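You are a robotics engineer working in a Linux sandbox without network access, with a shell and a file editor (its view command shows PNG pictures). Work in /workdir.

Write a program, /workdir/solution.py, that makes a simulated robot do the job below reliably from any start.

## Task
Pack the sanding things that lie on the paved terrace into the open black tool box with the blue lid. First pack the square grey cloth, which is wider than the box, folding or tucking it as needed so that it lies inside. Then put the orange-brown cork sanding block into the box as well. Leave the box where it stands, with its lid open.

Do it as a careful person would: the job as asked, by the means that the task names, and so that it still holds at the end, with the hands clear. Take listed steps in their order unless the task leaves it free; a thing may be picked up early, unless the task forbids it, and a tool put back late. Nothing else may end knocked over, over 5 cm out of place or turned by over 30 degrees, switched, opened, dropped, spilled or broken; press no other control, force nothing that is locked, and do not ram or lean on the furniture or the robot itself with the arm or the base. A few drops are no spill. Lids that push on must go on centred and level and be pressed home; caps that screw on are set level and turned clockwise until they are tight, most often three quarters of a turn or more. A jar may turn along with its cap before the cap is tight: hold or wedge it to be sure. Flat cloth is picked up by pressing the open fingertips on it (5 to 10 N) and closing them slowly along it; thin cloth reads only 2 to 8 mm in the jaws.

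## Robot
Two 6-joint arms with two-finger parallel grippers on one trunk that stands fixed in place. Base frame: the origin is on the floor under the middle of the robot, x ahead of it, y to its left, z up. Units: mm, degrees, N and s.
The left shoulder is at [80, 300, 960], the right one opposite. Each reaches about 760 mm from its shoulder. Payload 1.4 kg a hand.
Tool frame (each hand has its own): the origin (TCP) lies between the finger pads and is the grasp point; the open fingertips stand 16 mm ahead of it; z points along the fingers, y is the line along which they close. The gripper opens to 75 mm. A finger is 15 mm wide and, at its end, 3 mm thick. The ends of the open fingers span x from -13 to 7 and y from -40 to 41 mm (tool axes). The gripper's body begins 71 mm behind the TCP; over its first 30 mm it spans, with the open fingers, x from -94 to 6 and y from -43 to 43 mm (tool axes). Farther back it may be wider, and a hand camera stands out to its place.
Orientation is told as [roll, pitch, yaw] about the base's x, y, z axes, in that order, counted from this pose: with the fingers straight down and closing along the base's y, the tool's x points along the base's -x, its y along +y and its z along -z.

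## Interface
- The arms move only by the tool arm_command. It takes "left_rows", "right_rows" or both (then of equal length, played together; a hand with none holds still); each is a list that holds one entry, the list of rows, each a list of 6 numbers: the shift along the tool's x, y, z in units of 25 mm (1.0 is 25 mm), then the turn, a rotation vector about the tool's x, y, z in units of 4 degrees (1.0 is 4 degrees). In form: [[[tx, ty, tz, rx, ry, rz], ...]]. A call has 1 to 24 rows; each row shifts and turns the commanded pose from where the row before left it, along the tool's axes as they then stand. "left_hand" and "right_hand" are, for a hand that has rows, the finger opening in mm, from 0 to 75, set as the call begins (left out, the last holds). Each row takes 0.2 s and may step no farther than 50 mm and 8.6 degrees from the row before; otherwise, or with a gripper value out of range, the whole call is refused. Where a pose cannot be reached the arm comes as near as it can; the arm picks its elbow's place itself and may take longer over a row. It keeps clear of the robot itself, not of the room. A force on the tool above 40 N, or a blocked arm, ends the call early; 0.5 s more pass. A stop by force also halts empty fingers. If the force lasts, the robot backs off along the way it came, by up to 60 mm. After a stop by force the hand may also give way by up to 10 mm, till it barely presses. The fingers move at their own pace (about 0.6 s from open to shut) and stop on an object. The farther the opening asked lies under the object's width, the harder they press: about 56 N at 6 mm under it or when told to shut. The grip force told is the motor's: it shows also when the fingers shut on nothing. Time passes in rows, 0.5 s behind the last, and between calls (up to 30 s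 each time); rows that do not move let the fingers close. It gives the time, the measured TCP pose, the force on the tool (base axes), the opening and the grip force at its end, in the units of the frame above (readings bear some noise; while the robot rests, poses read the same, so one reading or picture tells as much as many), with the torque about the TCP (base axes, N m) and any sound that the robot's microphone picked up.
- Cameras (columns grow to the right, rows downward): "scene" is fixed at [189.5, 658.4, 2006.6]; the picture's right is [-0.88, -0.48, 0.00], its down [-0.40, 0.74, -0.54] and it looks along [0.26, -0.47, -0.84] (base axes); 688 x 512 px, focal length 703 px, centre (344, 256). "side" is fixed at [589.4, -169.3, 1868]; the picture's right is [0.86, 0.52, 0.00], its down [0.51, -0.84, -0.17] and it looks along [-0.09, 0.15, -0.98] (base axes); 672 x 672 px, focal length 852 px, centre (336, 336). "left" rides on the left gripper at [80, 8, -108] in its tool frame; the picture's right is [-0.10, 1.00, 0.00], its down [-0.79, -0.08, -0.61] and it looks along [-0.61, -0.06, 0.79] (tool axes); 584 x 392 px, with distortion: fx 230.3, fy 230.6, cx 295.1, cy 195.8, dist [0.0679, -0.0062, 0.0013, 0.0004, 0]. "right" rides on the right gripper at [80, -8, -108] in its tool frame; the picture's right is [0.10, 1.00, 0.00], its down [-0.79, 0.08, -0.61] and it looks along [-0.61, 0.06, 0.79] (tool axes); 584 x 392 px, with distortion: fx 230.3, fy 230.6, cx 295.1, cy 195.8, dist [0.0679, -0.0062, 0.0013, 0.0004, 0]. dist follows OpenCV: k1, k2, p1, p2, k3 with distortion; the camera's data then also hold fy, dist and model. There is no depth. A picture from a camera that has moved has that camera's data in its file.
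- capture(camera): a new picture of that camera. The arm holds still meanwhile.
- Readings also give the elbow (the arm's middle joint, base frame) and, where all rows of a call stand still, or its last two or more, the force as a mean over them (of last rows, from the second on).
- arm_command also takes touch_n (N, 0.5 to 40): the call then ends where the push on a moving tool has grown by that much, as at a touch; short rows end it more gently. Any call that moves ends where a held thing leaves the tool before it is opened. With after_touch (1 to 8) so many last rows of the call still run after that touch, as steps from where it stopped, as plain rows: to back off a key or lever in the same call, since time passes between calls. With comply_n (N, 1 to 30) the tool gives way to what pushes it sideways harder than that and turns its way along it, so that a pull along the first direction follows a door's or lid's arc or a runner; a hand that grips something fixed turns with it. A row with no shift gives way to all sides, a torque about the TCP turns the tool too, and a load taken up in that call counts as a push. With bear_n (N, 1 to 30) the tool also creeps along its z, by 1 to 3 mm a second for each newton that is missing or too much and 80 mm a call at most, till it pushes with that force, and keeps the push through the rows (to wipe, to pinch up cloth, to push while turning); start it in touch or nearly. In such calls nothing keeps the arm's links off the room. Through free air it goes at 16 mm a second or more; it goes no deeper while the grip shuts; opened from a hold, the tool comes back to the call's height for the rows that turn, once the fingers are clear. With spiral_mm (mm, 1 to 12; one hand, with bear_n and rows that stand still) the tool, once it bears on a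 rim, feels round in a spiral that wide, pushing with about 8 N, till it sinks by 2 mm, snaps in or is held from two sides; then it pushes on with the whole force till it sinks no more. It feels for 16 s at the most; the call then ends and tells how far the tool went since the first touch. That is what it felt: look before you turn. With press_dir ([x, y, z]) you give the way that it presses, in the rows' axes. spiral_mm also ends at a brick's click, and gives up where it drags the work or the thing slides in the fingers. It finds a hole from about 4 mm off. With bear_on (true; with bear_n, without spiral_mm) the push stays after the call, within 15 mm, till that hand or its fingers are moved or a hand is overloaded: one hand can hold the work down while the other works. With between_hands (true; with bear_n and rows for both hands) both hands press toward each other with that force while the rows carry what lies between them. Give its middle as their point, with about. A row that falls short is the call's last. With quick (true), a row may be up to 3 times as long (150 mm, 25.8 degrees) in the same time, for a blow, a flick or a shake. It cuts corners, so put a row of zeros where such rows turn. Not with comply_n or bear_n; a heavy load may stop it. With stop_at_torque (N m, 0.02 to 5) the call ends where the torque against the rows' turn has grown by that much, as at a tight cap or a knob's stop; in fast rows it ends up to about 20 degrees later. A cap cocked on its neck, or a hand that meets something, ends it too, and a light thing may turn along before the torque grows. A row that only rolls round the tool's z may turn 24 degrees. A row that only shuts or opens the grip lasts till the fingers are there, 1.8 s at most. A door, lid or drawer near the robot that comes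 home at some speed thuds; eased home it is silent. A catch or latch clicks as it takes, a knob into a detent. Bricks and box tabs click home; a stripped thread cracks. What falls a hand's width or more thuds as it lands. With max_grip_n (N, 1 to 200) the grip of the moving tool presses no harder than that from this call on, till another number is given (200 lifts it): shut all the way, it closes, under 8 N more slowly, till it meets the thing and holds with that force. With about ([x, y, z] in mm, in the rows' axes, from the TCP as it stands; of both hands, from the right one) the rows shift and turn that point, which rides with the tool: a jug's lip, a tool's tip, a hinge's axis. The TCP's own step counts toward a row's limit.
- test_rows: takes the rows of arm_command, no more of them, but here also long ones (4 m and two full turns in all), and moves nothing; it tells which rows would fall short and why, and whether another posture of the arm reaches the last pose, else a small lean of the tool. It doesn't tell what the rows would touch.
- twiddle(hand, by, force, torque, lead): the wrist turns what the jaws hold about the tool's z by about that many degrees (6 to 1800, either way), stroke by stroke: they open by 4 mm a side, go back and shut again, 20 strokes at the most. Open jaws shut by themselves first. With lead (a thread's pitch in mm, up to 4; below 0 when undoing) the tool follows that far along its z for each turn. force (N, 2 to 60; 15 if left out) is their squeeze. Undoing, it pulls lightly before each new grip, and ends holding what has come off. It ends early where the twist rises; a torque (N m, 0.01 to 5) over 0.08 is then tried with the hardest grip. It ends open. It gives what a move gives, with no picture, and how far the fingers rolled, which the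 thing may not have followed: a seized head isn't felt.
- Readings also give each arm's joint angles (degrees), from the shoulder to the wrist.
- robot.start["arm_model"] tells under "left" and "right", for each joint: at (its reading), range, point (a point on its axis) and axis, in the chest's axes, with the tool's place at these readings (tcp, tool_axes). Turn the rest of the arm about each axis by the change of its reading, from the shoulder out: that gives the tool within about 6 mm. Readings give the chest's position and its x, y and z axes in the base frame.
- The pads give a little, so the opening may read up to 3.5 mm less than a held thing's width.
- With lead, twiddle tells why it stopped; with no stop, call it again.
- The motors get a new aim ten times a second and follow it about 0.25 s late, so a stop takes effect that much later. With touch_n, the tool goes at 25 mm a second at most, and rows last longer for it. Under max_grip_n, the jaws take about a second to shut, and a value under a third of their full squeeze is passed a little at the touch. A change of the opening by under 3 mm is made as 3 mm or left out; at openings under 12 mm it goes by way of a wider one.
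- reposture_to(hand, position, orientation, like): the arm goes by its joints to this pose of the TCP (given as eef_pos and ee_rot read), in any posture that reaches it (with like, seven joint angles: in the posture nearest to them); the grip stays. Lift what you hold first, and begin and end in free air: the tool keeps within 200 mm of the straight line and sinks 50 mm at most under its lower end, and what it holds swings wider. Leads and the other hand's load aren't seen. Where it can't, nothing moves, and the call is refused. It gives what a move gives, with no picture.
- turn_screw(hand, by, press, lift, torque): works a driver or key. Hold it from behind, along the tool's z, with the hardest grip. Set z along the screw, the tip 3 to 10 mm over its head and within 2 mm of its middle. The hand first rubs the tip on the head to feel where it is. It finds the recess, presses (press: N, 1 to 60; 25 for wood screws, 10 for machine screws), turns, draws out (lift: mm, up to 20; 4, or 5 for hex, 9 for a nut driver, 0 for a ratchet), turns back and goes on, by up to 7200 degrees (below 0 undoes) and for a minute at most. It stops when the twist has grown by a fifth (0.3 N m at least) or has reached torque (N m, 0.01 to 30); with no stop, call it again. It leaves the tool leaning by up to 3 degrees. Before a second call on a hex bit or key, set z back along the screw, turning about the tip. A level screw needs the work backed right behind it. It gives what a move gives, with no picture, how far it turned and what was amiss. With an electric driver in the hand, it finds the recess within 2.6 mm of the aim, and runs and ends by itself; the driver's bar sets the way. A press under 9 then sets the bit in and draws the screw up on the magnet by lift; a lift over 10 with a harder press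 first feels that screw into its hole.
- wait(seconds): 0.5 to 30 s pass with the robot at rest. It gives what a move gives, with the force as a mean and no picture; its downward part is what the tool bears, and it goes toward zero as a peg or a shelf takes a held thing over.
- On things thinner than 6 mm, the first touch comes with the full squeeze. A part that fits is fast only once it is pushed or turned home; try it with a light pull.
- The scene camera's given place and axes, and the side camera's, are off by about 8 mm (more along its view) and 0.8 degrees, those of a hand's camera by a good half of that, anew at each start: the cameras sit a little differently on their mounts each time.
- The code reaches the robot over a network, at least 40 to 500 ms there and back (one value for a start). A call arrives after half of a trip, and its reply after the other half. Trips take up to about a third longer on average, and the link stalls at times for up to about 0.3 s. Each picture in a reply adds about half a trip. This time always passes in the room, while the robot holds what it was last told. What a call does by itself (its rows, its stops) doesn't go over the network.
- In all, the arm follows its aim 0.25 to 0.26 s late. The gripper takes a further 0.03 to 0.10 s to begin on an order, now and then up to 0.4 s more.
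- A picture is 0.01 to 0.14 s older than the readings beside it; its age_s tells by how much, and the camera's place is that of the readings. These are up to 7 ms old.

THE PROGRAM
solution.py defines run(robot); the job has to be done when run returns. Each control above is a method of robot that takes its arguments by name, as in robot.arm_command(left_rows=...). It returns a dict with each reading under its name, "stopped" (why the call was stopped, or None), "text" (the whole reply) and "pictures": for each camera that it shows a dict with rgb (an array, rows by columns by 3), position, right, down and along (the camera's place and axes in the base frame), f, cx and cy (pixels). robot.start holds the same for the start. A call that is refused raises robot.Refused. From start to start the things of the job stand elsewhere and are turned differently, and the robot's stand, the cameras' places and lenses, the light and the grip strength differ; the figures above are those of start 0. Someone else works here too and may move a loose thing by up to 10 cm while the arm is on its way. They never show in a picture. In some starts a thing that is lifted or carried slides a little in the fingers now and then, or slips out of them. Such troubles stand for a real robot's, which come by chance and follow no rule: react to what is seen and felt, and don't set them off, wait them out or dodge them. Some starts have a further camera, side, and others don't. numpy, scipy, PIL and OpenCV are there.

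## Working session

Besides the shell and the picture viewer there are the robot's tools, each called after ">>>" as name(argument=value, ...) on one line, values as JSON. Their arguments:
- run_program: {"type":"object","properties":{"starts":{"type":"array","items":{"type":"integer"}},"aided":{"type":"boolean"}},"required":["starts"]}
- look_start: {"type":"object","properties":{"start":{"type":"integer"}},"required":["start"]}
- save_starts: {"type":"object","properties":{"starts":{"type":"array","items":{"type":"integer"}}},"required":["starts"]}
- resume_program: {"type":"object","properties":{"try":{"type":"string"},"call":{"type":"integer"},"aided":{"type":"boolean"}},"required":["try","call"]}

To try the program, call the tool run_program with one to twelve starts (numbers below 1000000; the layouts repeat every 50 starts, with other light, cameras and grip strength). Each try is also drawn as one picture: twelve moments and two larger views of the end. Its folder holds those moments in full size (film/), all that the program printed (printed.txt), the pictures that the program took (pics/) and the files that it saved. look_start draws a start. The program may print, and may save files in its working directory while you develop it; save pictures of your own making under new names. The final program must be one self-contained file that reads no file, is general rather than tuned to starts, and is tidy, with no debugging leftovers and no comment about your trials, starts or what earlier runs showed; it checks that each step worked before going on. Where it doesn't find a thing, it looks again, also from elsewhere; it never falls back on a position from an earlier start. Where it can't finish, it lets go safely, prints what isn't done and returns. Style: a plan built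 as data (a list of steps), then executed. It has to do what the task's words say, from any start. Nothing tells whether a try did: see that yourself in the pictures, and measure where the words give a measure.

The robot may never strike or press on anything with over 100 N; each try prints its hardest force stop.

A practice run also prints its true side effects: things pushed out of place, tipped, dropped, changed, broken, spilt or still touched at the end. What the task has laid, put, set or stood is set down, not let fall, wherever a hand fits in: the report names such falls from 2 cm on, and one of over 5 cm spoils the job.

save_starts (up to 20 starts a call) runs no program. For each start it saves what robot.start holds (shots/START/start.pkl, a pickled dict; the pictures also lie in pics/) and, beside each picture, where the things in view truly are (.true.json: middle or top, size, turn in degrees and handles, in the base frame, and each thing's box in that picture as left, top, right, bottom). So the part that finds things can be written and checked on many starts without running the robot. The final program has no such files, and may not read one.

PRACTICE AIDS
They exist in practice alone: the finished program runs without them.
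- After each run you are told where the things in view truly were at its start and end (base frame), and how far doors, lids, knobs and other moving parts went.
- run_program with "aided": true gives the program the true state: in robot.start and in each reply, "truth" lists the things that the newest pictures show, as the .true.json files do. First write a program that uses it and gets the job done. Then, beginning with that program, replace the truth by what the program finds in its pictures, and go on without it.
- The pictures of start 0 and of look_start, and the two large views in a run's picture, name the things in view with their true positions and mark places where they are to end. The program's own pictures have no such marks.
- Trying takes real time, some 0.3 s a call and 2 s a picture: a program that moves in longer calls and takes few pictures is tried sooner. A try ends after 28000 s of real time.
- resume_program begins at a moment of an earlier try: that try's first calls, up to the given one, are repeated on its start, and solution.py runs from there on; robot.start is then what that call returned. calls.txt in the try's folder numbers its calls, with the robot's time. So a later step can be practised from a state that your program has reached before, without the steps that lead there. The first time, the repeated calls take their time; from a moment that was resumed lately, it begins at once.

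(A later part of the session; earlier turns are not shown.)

```bash
cd /workdir && cat src/h_plan.py
```

```text
# ---------------------------------------------------------------- planning motions

CLUTTER_TOP = TERRACE + 115.0
TRAVEL_HEIGHT = TERRACE + 205.0
CLOTH_HEIGHT = TERRACE + 450.0               # clears the rim also if it is held far off its middle
HANGING_CLOTH = balls(xyz(0, 0, [-55, -130, -200, -260]), [25, 55, 55, 40])         # from the TCP
TIP_CORNERS = lattice([-7, 7], [-40, 40], [FINGERTIP])
RIM = np.vstack([lattice(np.linspace(-1, 1, 7) * TUB[0], [-TUB[1], TUB[1]], [TUB[2] + 2]),
                 lattice([-TUB[0], TUB[0]], [0], [TUB[2] + 2])])
INSIDE_MARKS = np.vstack([RIM, lattice([-150, -75, 0, 75, 150], [-50, 50], [20])])
BOX_MARKS = np.vstack([RIM, lattice([-210, 0, 210], [150], [330])])
APPROACH = np.array([0, 32])
BERTH_RANGES = [([-160, -60, yaw - 0.9, -0.5, -0.3], [160, 60, yaw + 0.9, 0.5, 0.3])
                for yaw in np.arange(4) * np.pi / 2]
BERTH_RANGES += [([-140, -40, yaw - 0.4, -0.2, low], [140, 40, yaw + 0.4, 0.2, high])
                 for yaw in (0, np.pi)
                 for low, high in ((-1.68, -1.46), (-1.3, -0.3), (0.3, 1.3), (1.46, 1.68))]


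class Held(namedtuple("Held", "half origin axes")):
    """The block's frame in the tool's. Between the pads it can slide (x, z) and pivot."""

    def pose(self):
        return np.zeros(3)

    def at(self, slip):
        pivot = turn(1, slip[2])
        return Held(self.half, pivot @ self.origin + [slip[0], 0, slip[1]], pivot @ self.axes)

    def balls(self):
        inner = lattice(*(np.linspace(15 - h, h - 15, round(h / 15)) for h in self.half))
        return np.vstack([balls(points @ self.axes.T + self.origin, radius) for points, radius in
                          ((inner + UP * self.half, 17), (block_corners(self.half), 2))])


def sinking(axes, half):
    """How far the middle of a block that touches down like this sinks till it rests."""
    upright = abs(axes[..., 2, :])
    return upright @ half - half[np.argmax(upright / half * [0.6, 0.6, 1], -1)]


class Planner:
    """Chooses postures and ways for one arm, with what it holds, around the box."""

    def __init__(self, arm, box, opening=OPEN, held=None, hanging=None, margin=0.0):
        self.arm, self.kin, self.box, self.hanging, self.margin = arm, arm.kin, box, hanging, margin
        self.hand = arm.balls(opening) if held is None else np.vstack([arm.balls(opening), held])

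    def clearance(self, q):
        """The least gap to the box; an overlap counts the more the deeper it is under the rim."""
        centres, radii = self.kin.body(q, self.hand)
        gaps = self.box.distance(centres) - radii
        depths = np.maximum(TERRACE + TUB[2] - centres[..., 2], 0)
        return (gaps + np.minimum(gaps, 0) * depths / 5).min(-1)

    def squeeze(self, q, room=35.0):
        """A penalty for slow moves close to the box."""
        gap = self.clearance(q) - self.margin
        return lack(gap, room) + 20 * lack(gap, 12) + 1000 * lack(gap, 5)

    def crowding(self, q, room=50.0):
        """A penalty for travelling near the box, the things around it or the robot's trunk."""
        centres, radii = self.kin.body(q, self.hand)
        penalty = lack((self.box.distance(centres) - radii).min(-1), room)
        hand, radii = centres[..., -len(self.hand):, :], self.hand[:, 3]
        penalty += lack((hand[..., 2] - radii).min(-1), CLUTTER_TOP + 25)
        for column in (self.kin.base[:2], 0, self.kin.base[:2] * [1, -1]):
            penalty += lack(norm(hand[..., :2] - column).min(-1), 150)
        if self.hanging is not None:
            centres = self.kin.pose(q)[0][..., None, :] + self.hanging[:, :3]
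            gaps = np.minimum(self.box.distance(centres), centres[..., 2] - CLUTTER_TOP)
            penalty += lack((gaps - self.hanging[:, 3]).min(-1), 20) / 2
        return penalty

    def near(self, cost, q, span, **effort):
        """The cheapest posture within this span of each joint around q."""
        q = np.clip(q, self.kin.low, self.kin.high)
        return evolve(cost, np.maximum(q - span, self.kin.low), np.minimum(q + span, self.kin.high),
                      **effort)[0]

    def route(self, start, goal):
        """Postures that lead through free air to the goal."""
        line = between(start, goal, 3)

        def vias(detours):
            return np.clip(line[:2] + detours.reshape(-1, 2, 6), self.kin.low, self.kin.high)

        def cost(detours):
            ends = np.ones((len(detours), 1, 1))
            knots = np.concatenate([start * ends, vias(detours), goal * ends], 1)
            lengths = norm(np.diff(knots, axis=1) * JOINT_TRAVEL)
            rated = self.crowding(between(knots[:, :-1], knots[:, 1:], 10))
            return ((lengths * (1 + rated.mean(-1) / 100)).sum(1) + (lengths ** 2).sum(1) / 1000
                    + rated.max((1, 2)) / 2)

        if self.crowding(between(start, goal, 40)).max() < 50:
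            return line
        span = np.tile([0.6, 0.6, 0.7, 0.7, 0.7, 0.9], 2)
        return np.vstack([*vias(evolve(cost, -span, span, first=400, size=50, rounds=45)[0]), goal])

    def climb(self, q, top, extra=lambda tcp: 0):
        """Postures that lead from q, as straight as the box allows, up to this height."""
        path, bottom = [q], self.kin.pose(q)[0][2]
        for z in np.linspace(bottom, top, max(int((top - bottom + 90) / 50), 1))[1:]:
            last, below = path[-1], self.kin.pose(path[-1])[0]

            def cost(c):
                tcp = self.kin.pose(c)[0]
                return (5 * (tcp[:, 2] - z) ** 2 + 0.2 * norm((tcp - below)[:, :2]) ** 2 + extra(tcp)
                        + self.squeeze(between(last, c, 2)).mean(-1)
                        + 0.02 * norm((c - last) * JOINT_TRAVEL) ** 2)

            path.append(self.near(cost, last, 0.35, first=300, size=50, rounds=35))

    def viewpoint(self, targets, distance, like, likeness=1.0):
        """A posture, rather like the given one, from which the camera looks down on the targets."""
        sight, middle = self.arm.view_in_tool(), targets.mean(0)
        margin = blur(~grow(np.pad(~sight.free[1:-1, 1:-1], 1, constant_values=True), 12), 10)

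        def cost(q):
            tcp, axes = self.kin.pose(q)
            eye = tcp + axes @ sight.eye
            shown = sample(margin, sight.project((targets - tcp[:, None]) @ axes))
            shown *= ~self.box_hides(eye[:, None], targets)
            return (3000 * (1 - shown.mean(1)) + (norm(eye - middle) - distance) ** 2 / 40
                    + 1500 * lack(unit(eye - middle)[:, 2], 0.9) + 5 * self.crowding(q)
                    + likeness * norm((q - like) * [300, 300, 300, 300, 300, 300]))

        return self.near(cost, like, np.array([0.9, 1.2, 1.2, 1.4, 1.3, 2.2]), first=1500, size=60)

    def box_hides(self, eye, points):
        eye, points = self.box.to_own(eye), self.box.to_own(points)
        share = (TUB[2] - points[:, 2]) / np.maximum(eye[..., 2] - points[:, 2], 1)
        at_rim = points + (eye - points) * np.maximum(share, 0)[..., None]
        within = [(abs(p[..., :2]) < TUB[:2]).all(-1) for p in (points, at_rim)]
        return LID_SHAPE.hides(eye, points) | (within[0] != within[1])

    def over(self, point, roll=0.0):
        """A posture with the TCP at the point and the tool as upright as the reach allows."""
        tilts = np.arange(0, 90, 3) * DEG
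        q, short = self.kin.solve(point, self.kin.leaning(point, tilts, 0, roll))
        return q[np.argmin(short)]

    def pinch(self, cloth):
        """Postures from the cloth up to 45 mm over it, with both fingertips at one height."""
        heights = np.array([0, 15, 45])[:, None, None] * UP

        def poses(v):
            place = cloth.spot + cloth.leeway * xyz(v[:, 0], v[:, 1], 0)
            axes = self.kin.leaning(place, 0, 0, v[:, 2]) @ turn(1, v[:, 3])
            return place - FINGERTIP * axes[..., 2] + heights, axes

        def cost(v):
            tcp, axes = poses(v)
            q, short = self.kin.solve(tcp, axes)
            return ((50 * short ** 2 + self.squeeze(q, 25)).sum(0)
                    + norm(cloth.leeway * v[:, :2]) ** 2 + 1e5 * (axes[..., 1] @ cloth.across) ** 2
                    + 60 * v[:, 2] ** 2 + 2000 * (v[:, 3] + 0.15) ** 2)

        best, value = evolve(cost, [-1, -1, -1.9, -0.8], [1, 1, 1.9, 0.5], first=1000, size=60)
        print('pinch', best, value)  #DBG
        if value > 20000:
            raise Trouble("the cloth lies where the hand can't get at it")
        return self.kin.solve(*poses(best[None]))[0][:, 0]

    def cloth_delivery(self, end):
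        """Postures from where the cloth is let go, near this end of the box, up till it hangs."""

        def off_centre(tcp):
            wanted = np.clip(50 + 0.55 * (tcp[:, 2] - TERRACE - TUB[2]), 50, TUB[1] - 5)
            depth = self.box.depth_within(tcp)
            return 3 * lack(depth, wanted) + 0.3 * lack(depth, TUB[1])

        def posture(v):
            tcp = self.box.to_base(v[:, :3])
            return self.kin.solve(tcp, self.kin.leaning(tcp, *v[:, 3:].T))

        def cost(v):
            q, short = posture(v)
            return (50 * short ** 2 + self.squeeze(q) + off_centre(self.box.to_base(v[:, :3]))
                    + 0.02 * (v[:, 0] - 95 * end) ** 2 + 0.3 * (v[:, 2] - 70) ** 2
                    + 100 * norm(v[:, 3:5]) ** 2)

        ranges = [([-160, -60, 70, -0.4, -1.2, roll], [160, 60, 120, 1.3, 1.2, roll + 2.4])
                  for roll in (-2.4, 0)]
        best = evolve_each(cost, ranges, first=1500, size=70, rounds=70)
        return self.climb(posture(best[None])[0][0], CLOTH_HEIGHT, off_centre)

    def grasp(self, block, grips):
        """Postures at each grip and on the way to it, their shortfall, and the block in the hand.

        A grip is: which way round, place along the block, fingertip height, pitch and side lean.
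        """
        way, along, height, pitch, lean = grips.T
        squared = turn(2, way) @ turn(1, pitch) @ FINGERS_DOWN
        axes = turn(0, lean) @ squared
        lowest = (axes[..., 2, :] @ TIP_CORNERS.T).min(-1)
        tcp = xyz(along * block.half[0], 0, 2 * (block.half[2] - BLOCK[2]) + height - lowest)
        back = np.multiply.outer(APPROACH, unit(turn(0, lean)[..., 2] - 0.5 * axes[..., 2]))
        line = tcp - 0.6 * FINGERTIP * axes[..., 2] * [0, 1, 0] + back
        in_tool = np.swapaxes(squared, -1, -2)
        return (*self.kin.solve(block.to_base(line), block.axes @ axes),
                Held(block.half, -(in_tool @ tcp[..., None])[..., 0], in_tool))

    def rate_grips(self, block, grips):
        line, short, held = self.grasp(block, grips)
        centres, radii = self.kin.body(line[0], self.hand)
        litter = np.minimum(norm((centres - block.origin)[..., :2]) + radii - 85, 60)
        return held, (300 * short[0] ** 2 + 100 * short[1] ** 2 + 3 * self.squeeze(line, 24).max(0)
                      + lack(centres[..., 2] - radii, block.origin[2] + litter).max(-1)
                      + (grips[:, 1:] - [0, 7, 0, 0]) ** 2 @ [800, 6, 400, 15000])

    def rate_berths(self, held, heap, berths):
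        """A berth is how the block meets the box's floor: x, y, yaw, roll and pitch.

        Where the hand can't get deep enough to lay it flat, it sets it on its far end.
        """
        x, y, yaw, roll, pitch = berths.T
        lying = turn(2, self.box.yaw + yaw) @ turn(0, roll) @ turn(1, pitch)
        corners = block_corners(held.half) @ np.swapaxes(lying, -1, -2)
        place = self.box.to_base(xyz(x, y, TUB_FLOOR + 1 - corners[..., 2].min(-1)))
        axes = lying @ np.swapaxes(held.axes, -1, -2)
        q, short = self.kin.solve(place - (axes @ held.origin[..., None])[..., 0], axes)
        fall = sinking(lying, held.half)
        return q, (300 * short ** 2 + self.squeeze(q) + 200 * (roll ** 2 + pitch ** 2)
                   + 800 * ramp(fall, 13, 20) + 10 * fall + 300 * lack(43, fall)
                   + 3 * lack(self.box.depth_within(place[..., None, :] + corners).min(-1), 32)
                   + 0.08 * lack(norm((place - heap)[..., :2]), 150))

    def grip_for(self, block, heap):
        """The grip that suits both taking the block up and setting it down, and that berth."""

        def cost(v):
            held, rating = self.rate_grips(block, v[:, :5])
            return rating + self.rate_berths(held, heap, v[:, 5:])[1]

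        ranges = [([way, -0.75, 6, -0.85, -0.2, *low], [way, 0.75, 14, 0.6, 0.2, *high])
                  for way in (0, np.pi) for low, high in BERTH_RANGES]
        return np.split(evolve_each(cost, ranges, first=2500, size=80, rounds=150), 2)

    def adapt(self, block, grip):
        """The grip, pitched no more than is needed to reach the block where it is now seen."""
        changes = np.linspace(-0.2, 0.2, 81)
        grips = grip + np.outer(changes, [0, 0, 0, 1, 0])
        return grips[np.argmin(self.rate_grips(block, grips)[1] + 20000 * changes ** 2)]

    def berth_for(self, held, heap, planned):
        """The best berth for the block as it is now held."""
        nearby = planned + np.outer([-1, 1], [15, 15, 0.1, 0.1, 0.15])
        return evolve_each(lambda v: self.rate_berths(held, heap, v)[1], [nearby, *BERTH_RANGES],
                           first=1000, size=60, rounds=70)
```

```bash
cd /workdir && cat src/j_steps.py
```

```text
# ---------------------------------------------------------------- the job

SEARCH_SPOTS = xyz([500, 650, 420, 500, 650, 420], [350, 220, 600, -350, -220, -600], TERRACE)


def square(middle, half):
    return middle + lattice([-half, 0, half], [-half, 0, half], [0])


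class Packing:
    """The steps of the job. Each raises Trouble where it didn't work out.

    way_up and way_in are postures, lowest first, over where a thing was taken and in the box.
    """

    def __init__(self, robot):
        self.scene = Scene(robot)
        self.arm = self.scene.arms[0]
        self.cloth = self.heap = self.block = self.grip = self.berth = self.held = None
        self.way_up = self.way_in = self.overhang = self.views = None
        self.hold_ups = 0

    def lift_hands(self):
        """Up and a little outward, which is away from whatever stands between the hands."""
        for arm in self.scene.arms:
            (tcp, axes), facing = arm.pose(), turn(2, arm.posture()[0])
            tilted = facing @ turn(1, -np.arange(0, 45, 3) * DEG) @ facing.T @ axes
            q, short = arm.kin.solve(tcp + 75 * UP, tilted)
            goal = q[np.argmin(short)] + [arm.side * 7 * DEG, 0, 0, 0, 0, 0]
            arm.follow(np.clip(goal, arm.kin.low, arm.kin.high), 0.5)

    def find_box(self):
        scene = self.scene
        scene.overview()
        for arm in scene.arms:
            box = None if scene.box else BOX_LOOK.find(arm.look())
            if box:
                scene.adopt(box)
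        if not scene.box:
            raise Trouble("the tool box is not to be seen")

    def calibrate(self):
        self.scene.calibrate(self.arm)

    def expect_hold(self):
        if not self.arm.holds():
            raise Trouble("the hand is empty")

    def search(self, hints, finder, distance):
        """Looks from close by at the hinted places, then all over, till the finder finds."""
        scene = self.scene
        for spot in [*hints, *SEARCH_SPOTS]:
            view = scene.look_at(scene.nearer_arm(spot), square(spot, distance / 3), distance)
            found = finder(view, scene.box)
            if found:
                return found
        raise Trouble("it is not to be seen")

    def look_inside(self):
        scene, arm = self.scene, self.arm
        scene.free_hand(arm)
        close = scene.look_at(arm, scene.box.to_base(INSIDE_MARKS), 340, likeness=0.3)
        self.views = [close, *scene.survey()]

    # ------------------------------------------------------------ the cloth

    def find_cloth(self):
        scene = self.scene
        hints = cloth_hints(scene.survey(), scene.box)
        self.cloth = self.overhang or self.search(hints, cloth_on_terrace, 400)
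        self.arm = scene.nearer_arm(self.cloth.spot)

    def reach_for_cloth(self):
        scene, arm = self.scene, self.arm
        if not self.overhang:
            self.cloth = cloth_on_terrace(scene.look_at(arm, square(self.cloth.spot, 140), 330),
                                          scene.box)
        if not self.cloth:
            raise Trouble("it is no longer where it was")
        planner = scene.planner(arm)
        pinch = planner.pinch(self.cloth)
        self.way_up = np.vstack([pinch[:-1], planner.climb(pinch[-1], TRAVEL_HEIGHT - 30)])
        scene.travel(arm, self.way_up[-1])
        arm.follow(self.way_up[:0:-1], 0.5)
        arm.settle(self.way_up[1], 4)

    def pinch_cloth(self):
        self.arm.follow(self.way_up[0], 0.15)
        self.arm.bear_down(7, [(6, OPEN), (3, 55), (3, 35), (3, 15), (4, 0)])

    def lift_cloth(self):
        self.expect_hold()
        self.scene.rise(self.arm, CLOTH_HEIGHT, opening=10)
        self.expect_hold()

    def lower_cloth(self):
        scene, arm = self.scene, self.arm
        scene.overview()
        end = np.sign(scene.box.axes[:, 0] @ [0.3, arm.side, 0])
        self.way_in = scene.planner(arm, opening=arm.width() + 25).cloth_delivery(end)
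        scene.travel(arm, self.way_in[-1], 0.6, opening=10, hanging=HANGING_CLOTH)
        arm.pause()
        self.expect_hold()
        arm.follow(self.way_in[::-1], 0.3)

    def release_cloth(self):
        self.arm.set_fingers(self.arm.width() + 28)
        self.arm.follow(self.way_in[:-2], 0.4)

    def check_cloth(self):
        self.overhang = cloth_on_rim(self.views, self.scene.box)
        self.heap = cloth_in_box(self.views, self.scene.box)
        if self.overhang:
            raise Trouble("it hangs over the rim")
        if self.heap is None:
            raise Trouble("it is not in the box")

    # ------------------------------------------------------------ the sanding block

    def find_block(self):
        seen = [find_block(view, self.scene.box) for view in self.scene.survey()]
        self.block = self.search([block.origin for block in seen if block], find_block, 330)
        self.arm = self.scene.nearer_arm(self.block.origin)

    def measure_block(self, view):
        """Places the block by the hand's last picture; returns how far that moves it."""
        scene, arm, before = self.scene, self.arm, self.block
        block = find_block(view, scene.box)
        if not block:
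            raise Trouble("the sanding block is no longer where it was")
        half_turns = np.pi * round((before.yaw - block.yaw) / np.pi)
        scene.belief.assume("block", block.pose() + [0, 0, half_turns], [20, 20, 0.2])
        scene.belief.absorb(lambda: behind_box(arm.view(), scene.box).seen_by(
            block.at(scene.belief["block"])), block.look, ARM_PLAY)
        self.block = block.at(scene.belief["block"])
        print('block', self.block.pose() / [1, 1, DEG], scene.belief.last / [1, 1, 1, DEG, DEG, DEG])  #DBG
        return self.block.shift_from(before)

    def reach_for_block(self):
        scene, arm = self.scene, self.arm
        self.measure_block(scene.look_at(arm, square(self.block.origin, 70), 260))
        planner = scene.planner(arm)
        self.grip, self.berth = planner.grip_for(self.block, self.heap)
        line = planner.grasp(self.block, self.grip)[0]
        print('plan', self.grip / [DEG, 1 / 55, 1, DEG, DEG], planner.clearance(line))  #DBG
        self.way_up = np.vstack([line[0], planner.climb(line[1], TRAVEL_HEIGHT)])
        scene.travel(arm, self.way_up[-1])
        arm.follow(self.way_up[:1:-1], 0.5)

    def grip_block(self):
        scene, arm = self.scene, self.arm
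        for level in (1, 1, 0):
            if self.measure_block(arm.look()) > 22:
                raise Trouble("the sanding block has been moved")
            planner = scene.planner(arm)
            line, short, self.held = planner.grasp(self.block, planner.adapt(self.block, self.grip))
            if short.max() > 4 or planner.clearance(line).min() < -3:
                raise Trouble("it lies where the hand can't get at it")
            arm.follow(line[level], 0.25)
            miss = arm.settle(line[level])
            print('  tcp', self.block.to_own(arm.pose()[0]), miss)  #DBG
        if miss > 9:
            raise Trouble("the fingers did not get down beside the block")
        arm.set_fingers(2 * self.block.half[1] - 12)
        print('  grip', arm.width())  #DBG
        if abs(arm.width() - 2 * self.block.half[1]) > 5:
            raise Trouble("the fingers did not close squarely on the block")

    def lift_block(self):
        self.expect_hold()
        self.scene.rise(self.arm, held=self.held.balls())
        self.expect_hold()

    def measure_hold(self):
        """Looks how the block sits between the fingers."""
        self.arm.look()
        look, view, before = self.block.look, self.arm.view_in_tool(), self.held
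        self.held = max(before, look.fit(view, before), key=lambda h: look.match(view.seen_by(h)))
        print('  hold', look.match(view.seen_by(before)), look.match(view.seen_by(self.held)), self.held.origin - before.origin, to_rotvec(self.held.axes @ before.axes.T) / DEG)  #DBG

    def carry_block(self):
        scene, arm = self.scene, self.arm
        scene.overview()
        for _ in range(2):
            self.measure_hold()
            planner = scene.planner(arm, opening=arm.width() + 6, held=self.held.balls(),
                                    margin=8 * self.hold_ups)
            self.berth = planner.berth_for(self.held, self.heap, self.berth)
            self.way_in = planner.climb(planner.rate_berths(self.held, self.heap, self.berth)[0],
                                        TRAVEL_HEIGHT + 40)
            print('  berth', self.berth / [1, 1, DEG, DEG, DEG], planner.clearance(self.way_in))  #DBG
            scene.travel(arm, self.way_in[-1], 0.6, held=self.held.balls())
            self.expect_hold()

    def lower_block(self):
        arm = self.arm
        arm.follow(self.way_in[:0:-1], 0.3)
        arm.settle(self.way_in[1], 3)
        arm.follow(self.way_in[0], 0.2)
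        print('  down', arm.pose()[0] - arm.kin.pose(self.way_in[0])[0], arm.reading[arm.name + '_ft_force'])  #DBG
        arm.bear_down(3, [(3, arm.opening)])
        (tcp, axes), held = arm.pose(), self.held
        corners = tcp + (block_corners(held.half) @ held.axes.T + held.origin) @ axes.T
        gap = corners[:, 2].min() - TERRACE - TUB_FLOOR
        cushion = 30 * ramp(norm((corners - self.heap)[:, :2]).min(), 110, 60)
        print('  gap', gap, cushion, sinking(axes @ held.axes, held.half), arm.look() and '')  #DBG
        if gap - cushion > min(8 + 6 * self.hold_ups, 48 - sinking(axes @ held.axes, held.half)):
            self.hold_ups += 1
            raise Trouble("it did not get down to the box's floor")

    def release_block(self):
        self.arm.set_fingers(self.arm.width() + 8)
        self.arm.follow(self.way_in, 0.3)

    def check_block(self):
        if not any(block_in_box(view, self.scene.box) for view in self.views):
            raise Trouble("it is not in the box")

    # ------------------------------------------------------------ giving up

    def put_back(self):
        """Sets what the hand still holds down where it was taken from."""
        scene, arm = self.scene, self.arm
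        if arm.holds():
            scene.rise(arm, TRAVEL_HEIGHT + 40)
            scene.travel(arm, self.way_up[-1], 0.5, hanging=HANGING_CLOTH[:1])
            arm.follow(self.way_up[::-1], 0.3)

    def withdraw(self):
        if self.scene.box:
            self.scene.clear_away()


Step = namedtuple("Step", "what action again")       # again: where to go on after trouble

PLAN = [
    Step("lift the hands", Packing.lift_hands, "find the tool box"),
    Step("find the tool box", Packing.find_box, "lift the hands"),

    Step("find the cloth", Packing.find_cloth, "look for the cloth in the box"),
    Step("calibrate the arm for the cloth", Packing.calibrate, "find the cloth"),
    Step("reach for the cloth", Packing.reach_for_cloth, "find the cloth"),
    Step("pinch the cloth", Packing.pinch_cloth, "find the cloth"),
    Step("lift the cloth", Packing.lift_cloth, "look for the cloth in the box"),
    Step("lower the cloth into the box", Packing.lower_cloth, "lift the cloth"),
    Step("release the cloth", Packing.release_cloth, "look for the cloth in the box"),
    Step("look for the cloth in the box", Packing.look_inside, "look for the cloth in the box"),
    Step("see that the cloth lies inside", Packing.check_cloth, "find the cloth"),

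    Step("find the block", Packing.find_block, "look at the packed box"),
    Step("calibrate the arm for the block", Packing.calibrate, "find the block"),
    Step("reach for the block", Packing.reach_for_block, "find the block"),
    Step("grip the block", Packing.grip_block, "find the block"),
    Step("lift the block", Packing.lift_block, "look at the packed box"),
    Step("carry the block over the box", Packing.carry_block, "lift the block"),
    Step("set the block down in the box", Packing.lower_block, "lift the block"),
    Step("release the block", Packing.release_block, "look at the packed box"),
    Step("look at the packed box", Packing.look_inside, "look at the packed box"),
    Step("see that the block lies inside", Packing.check_block, "find the block"),
    Step("see that the cloth still lies inside", Packing.check_cloth, "look at the packed box"),
]
GIVING_UP = [Step("put back what is held", Packing.put_back, None),
             Step("take the hands away", Packing.withdraw, None)]
TRIES = 5


def attempt(robot, job, step):
    """Runs a step and tells whether it worked. A picture that can't be made out is a failure."""
    try:
        robot.step = step.what  #DBG
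        step.action(job)
    except (Trouble, robot.Refused, ValueError, IndexError, cv2.error) as trouble:
        if not isinstance(trouble, Trouble): print(traceback.format_exc()[-600:])  #DBG
        print(f"Could not {step.what}: {trouble}")
        return False
    return True


def run(robot):
    job, names = Packing(robot), [step.what for step in PLAN]
    index, failures = 0, [0] * len(PLAN)
    robot.job = job  #DBG
    while index < len(PLAN):
        if attempt(robot, job, PLAN[index]):
            index += 1
            continue
        failures[index] += 1
        if failures[index] == TRIES:
            for step in GIVING_UP:
                attempt(robot, job, step)
            print("Not done:", "; ".join(names[index:]))
            return
        index = names.index(PLAN[index].again)
    print("Done: the cloth and the sanding block lie in the tool box.")
```

```bash
cd /workdir && cat src/a_geometry.py src/b_kinematics.py
```

```text
"""Pack the grey cloth, then the cork sanding block, into the open tool box.

Lengths are in mm and angles in radians, in the base frame unless said otherwise.
"""
import copy
from collections import namedtuple
from contextlib import suppress

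import cv2
import numpy as np
from scipy import ndimage
from scipy.optimize import least_squares, minimize
from scipy.spatial import ConvexHull
from scipy.spatial.transform import Rotation

DEG = np.pi / 180
UP = np.array([0.0, 0.0, 1.0])
FINGERS_DOWN = np.diag([-1.0, 1.0, -1.0])
RANDOM = np.random.default_rng(0)

TERRACE = 800.0                              # height of the paving
TUB = np.array([200.0, 102.0, 120.0])        # half length, half width, height
TUB_FLOOR = 4.0
HINGE = np.array([0.0, 106.0, 124.0])        # in the box's frame
LID = np.array([201.5, 105.0, 57.0])         # half length, half width, depth
LID_ANGLE = 105 * DEG
BLOCK = np.array([55.0, 31.0, 15.0])         # half sizes
CLOTH_SIDE = 265.0
OPEN = 75.0
FINGERTIP = 16.0                             # ahead of the TCP


# ---------------------------------------------------------------- geometry

def turn(axis, angle):
    """Rotation matrices about the x (0), y (1) or z (2) axis."""
    angle = np.asarray(angle, float)
    i, j = (axis + 1) % 3, (axis + 2) % 3
    m = np.zeros(angle.shape + (3, 3))
    m[..., axis, axis] = 1
    m[..., i, i] = m[..., j, j] = np.cos(angle)
    m[..., j, i] = np.sin(angle)
    m[..., i, j] = -m[..., j, i]
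    return m


def from_rotvec(v):
    return Rotation.from_rotvec(v).as_matrix()


def to_rotvec(m):
    return Rotation.from_matrix(m).as_rotvec()


def norm(v):
    return np.linalg.norm(v, axis=-1)


def unit(v):
    return v / norm(v)[..., None]


def lack(value, wanted):
    """By how much the value falls short, squared."""
    return np.maximum(wanted - value, 0) ** 2


def xyz(x, y, z):
    return np.stack(np.broadcast_arrays(x, y, z), -1).astype(float)


def lattice(xs, ys, zs):
    return xyz(*np.meshgrid(xs, ys, zs)).reshape(-1, 3)


def between(a, b, count):
    """Even steps from a to b, without a, along a new last axis but one."""
    share = np.linspace(0, 1, count + 1)[1:, None]
    return np.asarray(a)[..., None, :] * (1 - share) + np.asarray(b)[..., None, :] * share


def rounded_rectangle(half_x, half_y, radius, z):
    """The outline of a level rectangle with round corners, anticlockwise."""
    a = (np.arange(4)[:, None] * 90 + np.linspace(0, 90, 5)).ravel() * DEG
    sx, sy = np.repeat([[1, -1, -1, 1], [1, 1, -1, -1]], 5, axis=1)
    return xyz(sx * (half_x - radius) + radius * np.cos(a),
               sy * (half_y - radius) + radius * np.sin(a), z)


def block_corners(half, margin=0.0):
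    return lattice(*np.outer(half + margin, [-1, 1])) + UP * half


def cuboid_distance(*beyond):
    """Signed distance to a cuboid, from how far a point lies beyond each pair of faces."""
    outside = np.sqrt(sum(np.maximum(d, 0) ** 2 for d in beyond))
    return outside + np.minimum(np.maximum.reduce(beyond), 0)


def evolve(cost, low, high, first=4000, size=120, rounds=50):
    """Differential evolution; cost rates a whole batch of candidates at once."""
    pool = RANDOM.uniform(low, high, (first, len(low)))
    value = cost(pool)
    keep = np.argsort(value)[:size]
    pool, value = pool[keep], value[keep]
    for _ in range(rounds):
        leader = pool[np.argsort(value)[RANDOM.integers(size // 5, size=size)]]
        a, b = pool[RANDOM.integers(size, size=(2, size))]
        step = RANDOM.uniform(0.3, 0.9, (size, 1)) * (leader - pool + a - b)
        trial = np.clip(pool + step, low, high)
        trial_value = cost(trial)
        better = trial_value < value
        pool[better], value[better] = trial[better], trial_value[better]
    return pool[np.argmin(value)], value.min()


def evolve_each(cost, ranges, **effort):
    """The best of separate searches, for a cost with several valleys."""
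    return min((evolve(cost, *bounds, **effort) for bounds in ranges), key=lambda r: r[1])[0]


def in_workspace(points):
    """Whether these places on the terrace are near enough to be worth a look."""
    x, y = points[..., 0], points[..., 1]
    return (x > 290) & (np.hypot(x - 80, abs(y) - 300) < 720)


class Placed:
    """A thing that stands level; its frame starts under its middle, x along its length."""

    def __init__(self, x, y, yaw, z=TERRACE):
        self.origin, self.yaw, self.axes = np.array([x, y, z], float), yaw, turn(2, yaw)

    def pose(self):
        return np.r_[self.origin[:2], self.yaw]

    def at(self, pose):
        """The same thing at another (x, y, yaw)."""
        other = copy.copy(self)
        Placed.__init__(other, *pose, self.origin[2])
        return other

    def shift_from(self, other):
        """How far the thing has gone from that place, a turn counted at 100 mm from its middle."""
        return norm(self.origin - other.origin) + 100 * norm(self.axes[0] - other.axes[0])

    def to_base(self, points):
        return np.asarray(points) @ self.axes.T + self.origin

    def to_own(self, points):
        return (points - self.origin) @ self.axes


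class Box(Placed):
    """The tool box; the hinge lies on its +y side."""

    LID_TURN = turn(0, -LID_ANGLE)

    def lid_distance(self, points):
        shut = (self.to_own(points) - HINGE) @ self.LID_TURN + HINGE * [0, 1, 0]
        x, y, z = np.moveaxis(shut, -1, 0).astype(np.float32)
        half_x, half_y, depth = LID.tolist()
        outline = cuboid_distance(abs(x) - half_x + 16, abs(y + 1) - half_y + 15) - 16
        shell = cuboid_distance(outline + 0.06 * z, abs(z - depth / 2) - depth / 2)
        latches = cuboid_distance(abs(x) - 145, abs(y + half_y) - 8, abs(z) - 25)
        handle = cuboid_distance(abs(x) - 90, abs(y) - 20, abs(z - depth) - 28)
        return np.minimum.reduce([shell, latches, handle])

    def wall_distance(self, points):
        x, y, z = np.moveaxis(self.to_own(points), -1, 0).astype(np.float32)
        half_x, half_y, height = TUB.tolist()
        from_wall = abs(cuboid_distance(abs(x) - half_x + 12, abs(y) - half_y + 12) - 9) - 3
        return cuboid_distance(from_wall, z - height)

    def distance(self, points):
        return np.minimum(self.lid_distance(points), self.wall_distance(points))

    def depth_within(self, points):
        """How far inside the walls the points lie, seen from above."""
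        return (TUB[:2] - abs(self.to_own(points)[..., :2])).min(-1)


# ---------------------------------------------------------------- the arm's shape

HOME = np.array([0, 27, 93, 60, 0, 0]) * DEG


def balls(centres, radius):
    return np.c_[centres, np.broadcast_to(radius, len(centres))]


def hand_balls(opening, camera_y=0.0):
    """Balls (x, y, z, radius) in the tool frame that cover a hand and its camera."""
    half = opening / 2
    both = np.array([-1, 1])
    stalk = np.linspace(0.1, 0.85, 8)
    return np.vstack([
        balls(lattice([-8, 2], both * (half - 1), [11]), 6),
        balls(lattice([-16, 0], both * (half + 2), [-10]), 10),
        balls(lattice([-34, -3], both * (half + 6), [-33]), 14),
        balls(lattice([-85, -59, -32, -6], both * max(half + 11, 30), [-62]), 15),
        balls(lattice([-81, -44, -7], [-30, 30], [-79]), 16),
        balls(lattice([-80], [0], [-98]), 19),
        balls(lattice([-44], [0], [-110, -140, -170]), 32),
        balls(xyz(104 * stalk - 15, camera_y * stalk, -122), 8),
        balls(lattice([89], [camera_y], [-120]), 19)])


def finger_pieces(opening, side):
    """Corners, in the tool frame, of a finger's tip and of its root."""
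    cuts = [lattice([back, 6.4], side * (opening / 2 + np.array([0, thickness])), [z])
            for back, thickness, z in ((-6, 2.6, FINGERTIP), (-29, 8.1, -15), (-70, 26, -55),
                                       (-95, 26, -72))]
    return [np.vstack(cuts[:2]), np.vstack(cuts[1:])]


def hand_pieces(opening):
    """The convex pieces that a hand's camera sees of its hand."""
    body = lattice([-100, 8], [-45, 45], [-68, -125])
    return finger_pieces(opening, -1) + finger_pieces(opening, 1) + [body]


class Kinematics:
    """One arm. A posture is (azimuth, shoulder, elbow, wrist pitch, wrist bend, roll), as read.

    error holds what the motors don't tell: six joint offsets, three joints' sag and a shift.
    """

    def __init__(self, model, chest):
        point, at = np.array(model["point"]) + chest, np.array(model["at"]) * DEG
        tool = np.array(model["tool_axes"]).T
        wrist = point[6] + tool[:, 2] * ((point[5] - point[6]) @ tool[:, 2])
        self.base = np.r_[point[0, :2], point[1, 2]]
        self.offset, self.upper, self.fore, self.neck = norm(
            np.diff([self.base, point[1], point[3], point[4], wrist], axis=0))
        self.wrist_in_tool = (wrist - model["tcp"] - chest) @ tool
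        self.crank = at[1] + at[3] - np.arccos((point[4] - point[3])[2] / self.fore)
        self.low = np.array([-110, -40, 31, -80, -78, -113]) * DEG
        self.high = np.array([110, 108, 160, 81, 78, 113]) * DEG
        self.error = np.zeros(12)
        self.home_slopes = (self.pose(HOME + 1e-4 * np.eye(6))[0] - self.pose(HOME)[0]) / 1e-4

    def corrected(self, error):
        """The arm with these errors. At home, joint offsets turn the hand but hardly shift it."""
        other = copy.copy(self)
        other.error, other.base = error, self.base + error[9:] - 0.9 * error[:6] @ self.home_slopes
        return other

    def bias(self, q):
        """By how much the joints truly stand beyond their readings."""
        levers = np.sin(np.cumsum(q[..., 1:4], -1)) * [0.5, 0.5, 0.4]
        loads = levers @ [[1.3, 0, 0], [0.9, 2, 0], [0.4, 1, 2.5]]
        return self.error[:6] + (loads * self.error[6:9]) @ np.eye(6)[1:4]

    def chain(self, q):
        """Elbow, both ends of the cranked forearm, wrist motor, TCP and tool axes."""
        azimuth, shoulder, elbow, pitch, bend, roll = np.moveaxis(q + self.bias(q), -1, 0)

        def link(from_up):
            return xyz(np.sin(from_up) * np.cos(azimuth), np.sin(from_up) * np.sin(azimuth),
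                       np.cos(from_up))

        total = shoulder + elbow + pitch
        a = self.base + self.offset * link(np.pi / 2) + self.upper * link(shoulder)
        b = a + self.fore * np.sin(self.crank) * link(shoulder + elbow - np.pi / 2)
        c = a + self.fore * link(shoulder + elbow - self.crank)
        wrist = c + self.neck * link(total)
        axes = (turn(2, azimuth) @ turn(1, total - np.pi) @ turn(0, bend) @ turn(2, roll)
                @ FINGERS_DOWN)
        motor = wrist + 64 * link(total - np.pi / 2)
        return a, b, c, motor, wrist - axes @ self.wrist_in_tool, axes

    def pose(self, q):
        return self.chain(q)[-2:]

    def solve(self, tcp, axes):
        """Postures for these poses, and roughly by how many mm each is out of reach."""
        wrist = tcp + axes @ self.wrist_in_tool - self.base
        azimuth = np.arctan2(wrist[..., 1], wrist[..., 0])
        m = turn(2, -azimuth) @ axes @ FINGERS_DOWN
        total = np.pi + np.arctan2(m[..., 0, 2], m[..., 2, 2])
        bend = -np.arcsin(np.clip(m[..., 1, 2], -1, 1))
        roll = np.arctan2(m[..., 1, 0], m[..., 1, 1])
        out = norm(wrist[..., :2]) - self.offset - self.neck * np.sin(total)
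        rise = wrist[..., 2] - self.neck * np.cos(total)
        span = np.hypot(out, rise)
        fold = np.arccos(np.clip((span ** 2 - self.upper ** 2 - self.fore ** 2)
                                 / (2 * self.upper * self.fore), -1, 1))
        shoulder = np.arctan2(out, rise) - np.arctan2(self.fore * np.sin(fold),
                                                      self.upper + self.fore * np.cos(fold))
        elbow = fold + self.crank
        q = np.stack([azimuth, shoulder, elbow, total - shoulder - elbow, bend, roll], -1)
        q = q - self.bias(q - self.bias(q))
        beyond = abs(q - np.clip(q, self.low, self.high)) @ [200, 200, 60, 200, 200, 200]
        return q, beyond + np.maximum(span - self.upper - self.fore, 0)

    def leaning(self, tcp, tilt, bend, roll):
        """Tool axes that lean outward and sideways, as seen from the shoulder."""
        way = tcp - self.base
        return (turn(2, np.arctan2(way[..., 1], way[..., 0])) @ turn(1, -tilt) @ turn(0, bend)
                @ turn(2, roll) @ FINGERS_DOWN)

    def body(self, q, hand):
        """Centres and radii of balls that cover the arm and these balls of its hand."""
        a, b, c, motor, tcp, axes = self.chain(q)
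        arm = [a + (self.base - a) * t for t in np.linspace(0, 0.8, 6)]
        arm += [b + (c - b) * t for t in np.linspace(0.1, 1, 9)] + [motor]
        radii = [50] + [40] * 5 + [44] + [41] * 8 + [45]
        carried = tcp[..., None, :] + hand[:, :3] @ np.swapaxes(axes, -1, -2)
        return np.concatenate([np.stack(arm, -2), carried], -2), np.r_[radii, hand[:, 3]]
```

```bash
cd /workdir && cat src/f_belief.py src/g_arm.py src/i_scene.py; cat dev/spy.py
```

```text
# ---------------------------------------------------------------- what is known

class Belief:
    """The places of things and the errors of joints and cameras, in one Kalman filter."""

    def __init__(self):
        self.slots, self.mean, self.cover = {}, np.zeros(0), np.zeros((0, 0))

    def __getitem__(self, name):
        return self.mean[self.slots[name]]

    def assume(self, name, value, spread):
        """Starts these numbers anew, independent of all the others."""
        if name not in self.slots:
            self.slots[name] = len(self.mean) + np.arange(len(spread))
            self.mean, self.cover = (np.pad(a, (0, len(spread))) for a in (self.mean, self.cover))
        slot = self.slots[name]
        self.mean[slot] = value
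        self.cover[slot] = self.cover[:, slot] = 0
        self.cover[slot, slot] = np.square(spread)

    def absorb(self, predict, look, play):
        """Learns from a picture; predict gives its view in the thing's frame, as now believed."""
        view, mean, slopes = predict(), self.mean, []
        for step in 1e-4 * np.eye(len(mean)):
            self.mean = mean + step
            other = predict()
            slopes.append(np.r_[other.eye - view.eye, to_rotvec(other.axes @ view.axes.T)] / 1e-4)
        self.mean, slopes = mean, np.array(slopes)
        before = slopes.T @ self.cover @ slopes + np.diag(play ** 2)
        found = look.register(view, before)
        if found:
            fix, after = found
            gain = self.cover @ slopes @ np.linalg.inv(before)
            self.mean = mean + gain @ fix
            self.cover = self.cover - gain @ (before - after) @ gain.T
            self.last = fix  #DBG
        return bool(found)


# ---------------------------------------------------------------- moving an arm

MOST_ROWS = 24
JOINT_TRAVEL = np.array([450, 450, 350, 220, 160, 80])      # mm a radian, roughly
FRICTION_LAG = np.array([0.22, 0.58, 0.45, 0.35, 0.4, 0.33]) * DEG
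ARM_ERROR = np.r_[np.array([0, -0.95, 0.9, 0.4, 0, 0, 1, -0.3, 0.7]) * DEG, -2, 0, 0]
ARM_SPREAD = np.r_[np.array([0.6, 0.5, 0.5, 2.5, 2, 2.2, 0.3, 0.3, 0.3]) * DEG, 2.5, 2.5, 2.5]
MOUNT_SPREAD = np.repeat([4.0, 0.45 * DEG], 3)
ARM_PLAY = np.repeat([1.0, 0.25 * DEG], 3)
STEADY = np.repeat([0.5, 0.05 * DEG], 3)


class Trouble(Exception):
    """A step did not work out; it may be tried again."""


class Arm:
    """Commands one arm. aim is its commanded pose; trim is how far that leads the posture."""

    def __init__(self, robot, name, belief):
        self.robot, self.name, self.belief, self.reading = robot, name, belief, robot.start
        self.motors = Kinematics(robot.start["arm_model"][name],
                                 np.array(robot.start["chest position"]))
        self.side = np.sign(self.motors.base[1])
        self.rest = np.array([75 * self.side, -8, 100, 58, 0, 0]) * DEG
        self.aim, self.trim = self.read_pose(), np.zeros(6)
        self.opening, self.box_views = OPEN, 0
        belief.assume(name + " joints", ARM_ERROR, ARM_SPREAD)
        belief.assume(name, 0, MOUNT_SPREAD)
        self.develop(robot.start["pictures"][name])

    @property
    def kin(self):
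        return self.motors.corrected(self.belief[self.name + " joints"])

    def read_pose(self):
        turned = Rotation.from_euler("xyz", self.reading[self.name + "_ee_rot"], degrees=True)
        return np.array(self.reading[self.name + "_eef_pos"]), turned.as_matrix() @ FINGERS_DOWN

    def posture(self):
        return self.motors.solve(*self.read_pose())[0]

    def pose(self):
        return self.kin.pose(self.posture())

    def width(self):
        return self.reading[self.name + "_gripper_width"]

    def holds(self):
        return self.width() > self.opening + 1.5

    def balls(self, opening=OPEN):
        return hand_balls(opening, 8 * self.side)

    def order(self, rows):
        return {self.name + "_rows": [rows], self.name + "_hand": float(self.opening)}

    def play(self, poses):
        """Sends the poses as rows."""
        rows = []
        for (start, before), (tcp, axes) in zip([self.aim, *poses], poses):
            rows.append(np.r_[(tcp - start) @ before / 25,
                              to_rotvec(before.T @ axes) / (4 * DEG)].tolist())
        self.reading = self.robot.arm_command(**self.order(rows))
        self.aim, (tcp, axes), stopped = poses[-1], self.read_pose(), self.reading["stopped"]
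        miss = max(norm(tcp - self.aim[0]), 300 * norm(to_rotvec(axes.T @ self.aim[1])))
        if stopped or miss > 16 or "out of reach" in self.reading["text"]:
            print('miss', miss, str([l for l in self.reading["text"].split("\n") if not l.startswith(("left_", "right_", "chest", "time")) and 'allow' not in l]), self.posture() / DEG)  #DBG
            self.take_aim()
        if stopped or miss > 45:
            raise Trouble(stopped or f"the {self.name} arm did not get there")

    def take_aim(self):
        """Makes the aim known again after the robot has changed it by itself."""
        self.aim, self.trim = self.read_pose(), np.zeros(6)
        with suppress(self.robot.Refused):
            self.reading = self.robot.reposture_to(
                hand=self.name, position=list(self.reading[self.name + "_eef_pos"]),
                orientation=list(self.reading[self.name + "_ee_rot"]),
                like=list(self.reading[self.name + "_joint angles"]))

    def pause(self):
        self.play([self.aim] * 4)

    def set_fingers(self, opening):
        self.opening = min(opening, OPEN)
        self.pause()

    def bear_down(self, force, stages):
        """Presses straight down while the fingers go through these (rows, opening) stages."""
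        down = (-UP @ self.pose()[1]).tolist()
        for rows, self.opening in stages:
            self.reading = self.robot.arm_command(**self.order([[0.0] * 6] * rows), bear_n=force,
                                                  press_dir=down)
            print('   bear', self.pose()[0], self.width(), self.reading[self.name + '_ft_force'], self.reading['stopped'] and 'stop')  #DBG
        self.take_aim()

    def follow(self, postures, pace=1.0):
        """Moves through these postures on straight lines of the joints, leading their friction."""
        knots = np.vstack([self.posture(), postures])
        fine = np.vstack([knots[:1], *between(knots[:-1], knots[1:], 200)])
        tcp, axes = self.motors.pose(fine)
        twist = norm(to_rotvec(np.swapaxes(axes[:-1], 1, 2) @ axes[1:]))
        rows = np.r_[0, np.cumsum(np.maximum(norm(np.diff(tcp, axis=0)) / 36, twist / (6 * DEG)))]
        count = int(rows[-1] / pace) + 1
        marks = np.r_[0, np.arange(count) + 0.5, count] / count * rows[-1]
        path = fine[np.minimum(np.searchsorted(rows, marks), len(fine) - 1)]
        lead = FRICTION_LAG * np.tanh(np.diff(path, axis=0) / (0.08 * DEG)) + self.trim
        poses = list(zip(*self.motors.pose(path[1:] + lead)))
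        self.play(poses[:MOST_ROWS])
        if len(poses) > MOST_ROWS:
            self.follow(knots[rows[::200] > marks[MOST_ROWS]], pace)

    def settle(self, q, within=2.0):
        """Trims the command until the soft joints come to this posture; returns the miss."""
        for _ in range(2):
            if norm(self.kin.pose(q)[0] - self.pose()[0]) > within:
                print('      settle', self.kin.pose(q)[0] - self.pose()[0], (q - self.posture()) / DEG)  #DBG
                self.trim = np.clip(self.trim + 0.6 * (q - self.posture()), -0.7 * DEG, 0.7 * DEG)
                self.follow(q)
        return norm(self.kin.pose(q)[0] - self.pose()[0])

    def develop(self, picture):
        """Keeps the picture as a view in the tool frame; the fingertips show how the camera sits."""
        self.sight = View(picture).into(*self.read_pose())
        if self.width() > OPEN - 1:
            self.belief.absorb(self.view_in_tool, FINGER_LOOK, STEADY)
        hand = [self.view_in_tool().paint(piece) for piece in hand_pieces(self.width())]
        self.sight.free = ~grow(np.any(hand, 0), 3)

    def view_in_tool(self):
        return self.sight.moved(self.belief[self.name])

    def view(self):
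        """The last picture, as long as the arm has not moved."""
        return self.view_in_tool().out_of(*self.pose())

    def look(self):
        self.develop(self.robot.capture(camera=self.name)["pictures"][self.name])
        if "box" in self.belief.slots:
            self.box_views += self.belief.absorb(
                lambda: self.view().seen_by(Box(*self.belief["box"])), BOX_LOOK, ARM_PLAY)
            print('   look', self.box_views, self.belief.last / [1, 1, 1, DEG, DEG, DEG], self.belief["box"] / [1, 1, DEG])  #DBG
        return self.view()


# ---------------------------------------------------------------- looking around

class Scene:
    """The robot's two arms and fixed cameras, and the box between them."""

    def __init__(self, robot):
        self.robot, self.belief = robot, Belief()
        self.arms = [Arm(robot, name, self.belief) for name in ("left", "right")]
        self.cameras = [name for name in ("side", "scene") if name in robot.start["pictures"]]
        for name in self.cameras:
            self.belief.assume(name, 0, 2 * MOUNT_SPREAD)

    @property
    def box(self):
        return Box(*self.belief["box"]) if "box" in self.belief.slots else None

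    def adopt(self, box):
        self.belief.assume("box", box.pose(), [50, 50, 0.2])
        for arm in self.arms:
            arm.box_views = min(arm.box_views, 1)

    def planner(self, arm, **load):
        return Planner(arm, self.box, **load)

    def travel(self, arm, goal, pace=1.0, **load):
        arm.trim = np.zeros(6)
        arm.follow(self.planner(arm, **load).route(arm.posture(), goal), pace)

    def overview(self):
        """Views of the fixed cameras. Finds the box anew if it isn't where it was."""
        sights = {name: View(self.robot.capture(camera=name)["pictures"][name])
                  for name in self.cameras}
        for arm in self.arms:
            centres, radii = arm.kin.body(arm.posture(), arm.balls())
            for sight in sights.values():
                sight.blank_balls(centres, radii + 20)

        def view(name):
            return sights[name].moved(self.belief[name])

        known = self.box
        seen = [BOX_LOOK.find(view(name), known) for name in self.cameras]
        seen = [box for box in seen if box]
        if seen and (not known or min(box.shift_from(known) for box in seen) > 12):
            print('box anew', seen[0].pose())  #DBG
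            self.adopt(seen[0])
            for name in self.cameras:
                self.belief.absorb(lambda: view(name).seen_by(self.box), BOX_LOOK, STEADY)
        return [view(name) for name in self.cameras]

    def look_at(self, arm, targets, distance, roll=0.0, likeness=1.0):
        """Takes the hand's camera to where it sees the targets, and returns its view."""
        self.clear_away(but=arm)
        planner = self.planner(arm)
        like = planner.over(np.r_[(2 * targets.mean(0) + arm.motors.base)[:2] / 3,
                                  TRAVEL_HEIGHT + 60], roll)
        self.travel(arm, planner.viewpoint(targets, distance, like, likeness))
        return arm.look()

    def calibrate(self, arm):
        """Learns the arm's errors by looking at the box from several postures."""
        for roll, distance in ((1.2, 430), (-1.2, 400), (0, 330), (0.6, 480), (-0.6, 350)):
            if arm.box_views < 3:
                self.look_at(arm, self.box.to_base(BOX_MARKS), distance, arm.side * roll)
        if arm.box_views < 2:
            raise Trouble(f"the {arm.name} hand's camera does not make out the box")

    def rise(self, arm, top=TRAVEL_HEIGHT, **load):
        """Takes the hand up into free air."""
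        if arm.pose()[0][2] < top - 30:
            arm.follow(self.planner(arm, **load).climb(arm.posture(), top), 0.5)

    def free_hand(self, arm):
        """Lets go, rises and opens the fingers wide."""
        if arm.holds():
            arm.set_fingers(arm.width() + 25)
        self.rise(arm, opening=arm.opening)
        if arm.opening < OPEN:
            arm.set_fingers(OPEN)

    def stow(self, arm):
        if abs(arm.posture() - arm.rest).max() > 0.1:
            self.free_hand(arm)
            self.travel(arm, arm.rest)

    def clear_away(self, but=None):
        for arm in self.arms:
            if arm is not but:
                self.stow(arm)

    def survey(self):
        """Views of the fixed cameras with both arms out of the way."""
        self.clear_away()
        return self.overview()

    def nearer_arm(self, point):
        return min(self.arms, key=lambda arm: norm(arm.motors.base - point))




import pickle, builtins, traceback, zlib
np.set_printoptions(precision=1, suppress=True, linewidth=200)
_run, _log = run, []
class Spy:
    step = ''
    def __init__(s, r):
        s.r, s.Refused, s.start, s.shots, s.t, s.truth = r, r.Refused, dict(r.start), [], 0, {}
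        if NOSIDE: s.start['pictures'] = {k: v for k, v in s.start['pictures'].items() if k != 'side'}
        s.note(s.start)
    def note(s, out):
        for t in out.get('truth') or []:
            if t['name'] in ('rag', 'tool box', 'sanding block'):
                v = np.r_[t['centre'], t.get('yaw') or 0]; old = s.truth.get(t['name'])
                if old is None or abs(v - old).max() > 1.5:
                    s.truth[t['name']] = v; print('      TRUE', t['name'], v, t.get('top_z', ''))
    def __getattr__(s, name):
        def call(**k):
            out = getattr(s.r, name)(**k); s.t = out.get('time', s.t); s.note(out)
            if name == 'capture' and 'job' in s.__dict__:
                sc = s.job.scene; p = dict(out['pictures'][k['camera']]); p.pop('rgb')
                s.shots.append((k['camera'], s.step, p, copy.deepcopy(sc.belief.__dict__), [{a: b for a, b in A.reading.items() if a != 'pictures'} for A in sc.arms], dict(s.truth)))
            return out
        return call
_play, _moves = Arm.play, []
def play(self, poses, *a, **k):
    qs = np.array([self.motors.solve(*p)[0] for p in [self.aim] + poses]); q0 = self.posture()
    _play(self, poses, *a, **k)
    if 'bear_n' not in k: _moves.append((self.name, self.robot.step, qs, q0, self.posture()))
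Arm.play = play
def run(robot):
    global print
    spy = None
    def print(*a):
        _log.append(f"{spy.t if spy else 0:.0f} #{len(spy.shots) if spy else 0} " + ' '.join(f'{x:.2f}' if isinstance(x, (float, np.floating)) else str(x) for x in a))
        if ':' in _log[-1] or 'one.' in _log[-1]: builtins.print(_log[-1][:230])
    spy = Spy(robot)
    try: _run(spy)
    except Exception: builtins.print(traceback.format_exc()[-900:])
    print('end'); pickle.dump(_moves, open('moves.pkl', 'wb'))
    open('log.txt', 'w').write('\n'.join(_log) + '\n')
    pickle.dump(({k: v for k, v in spy.start.items()}, spy.shots), open('shots.pkl', 'wb'))
```

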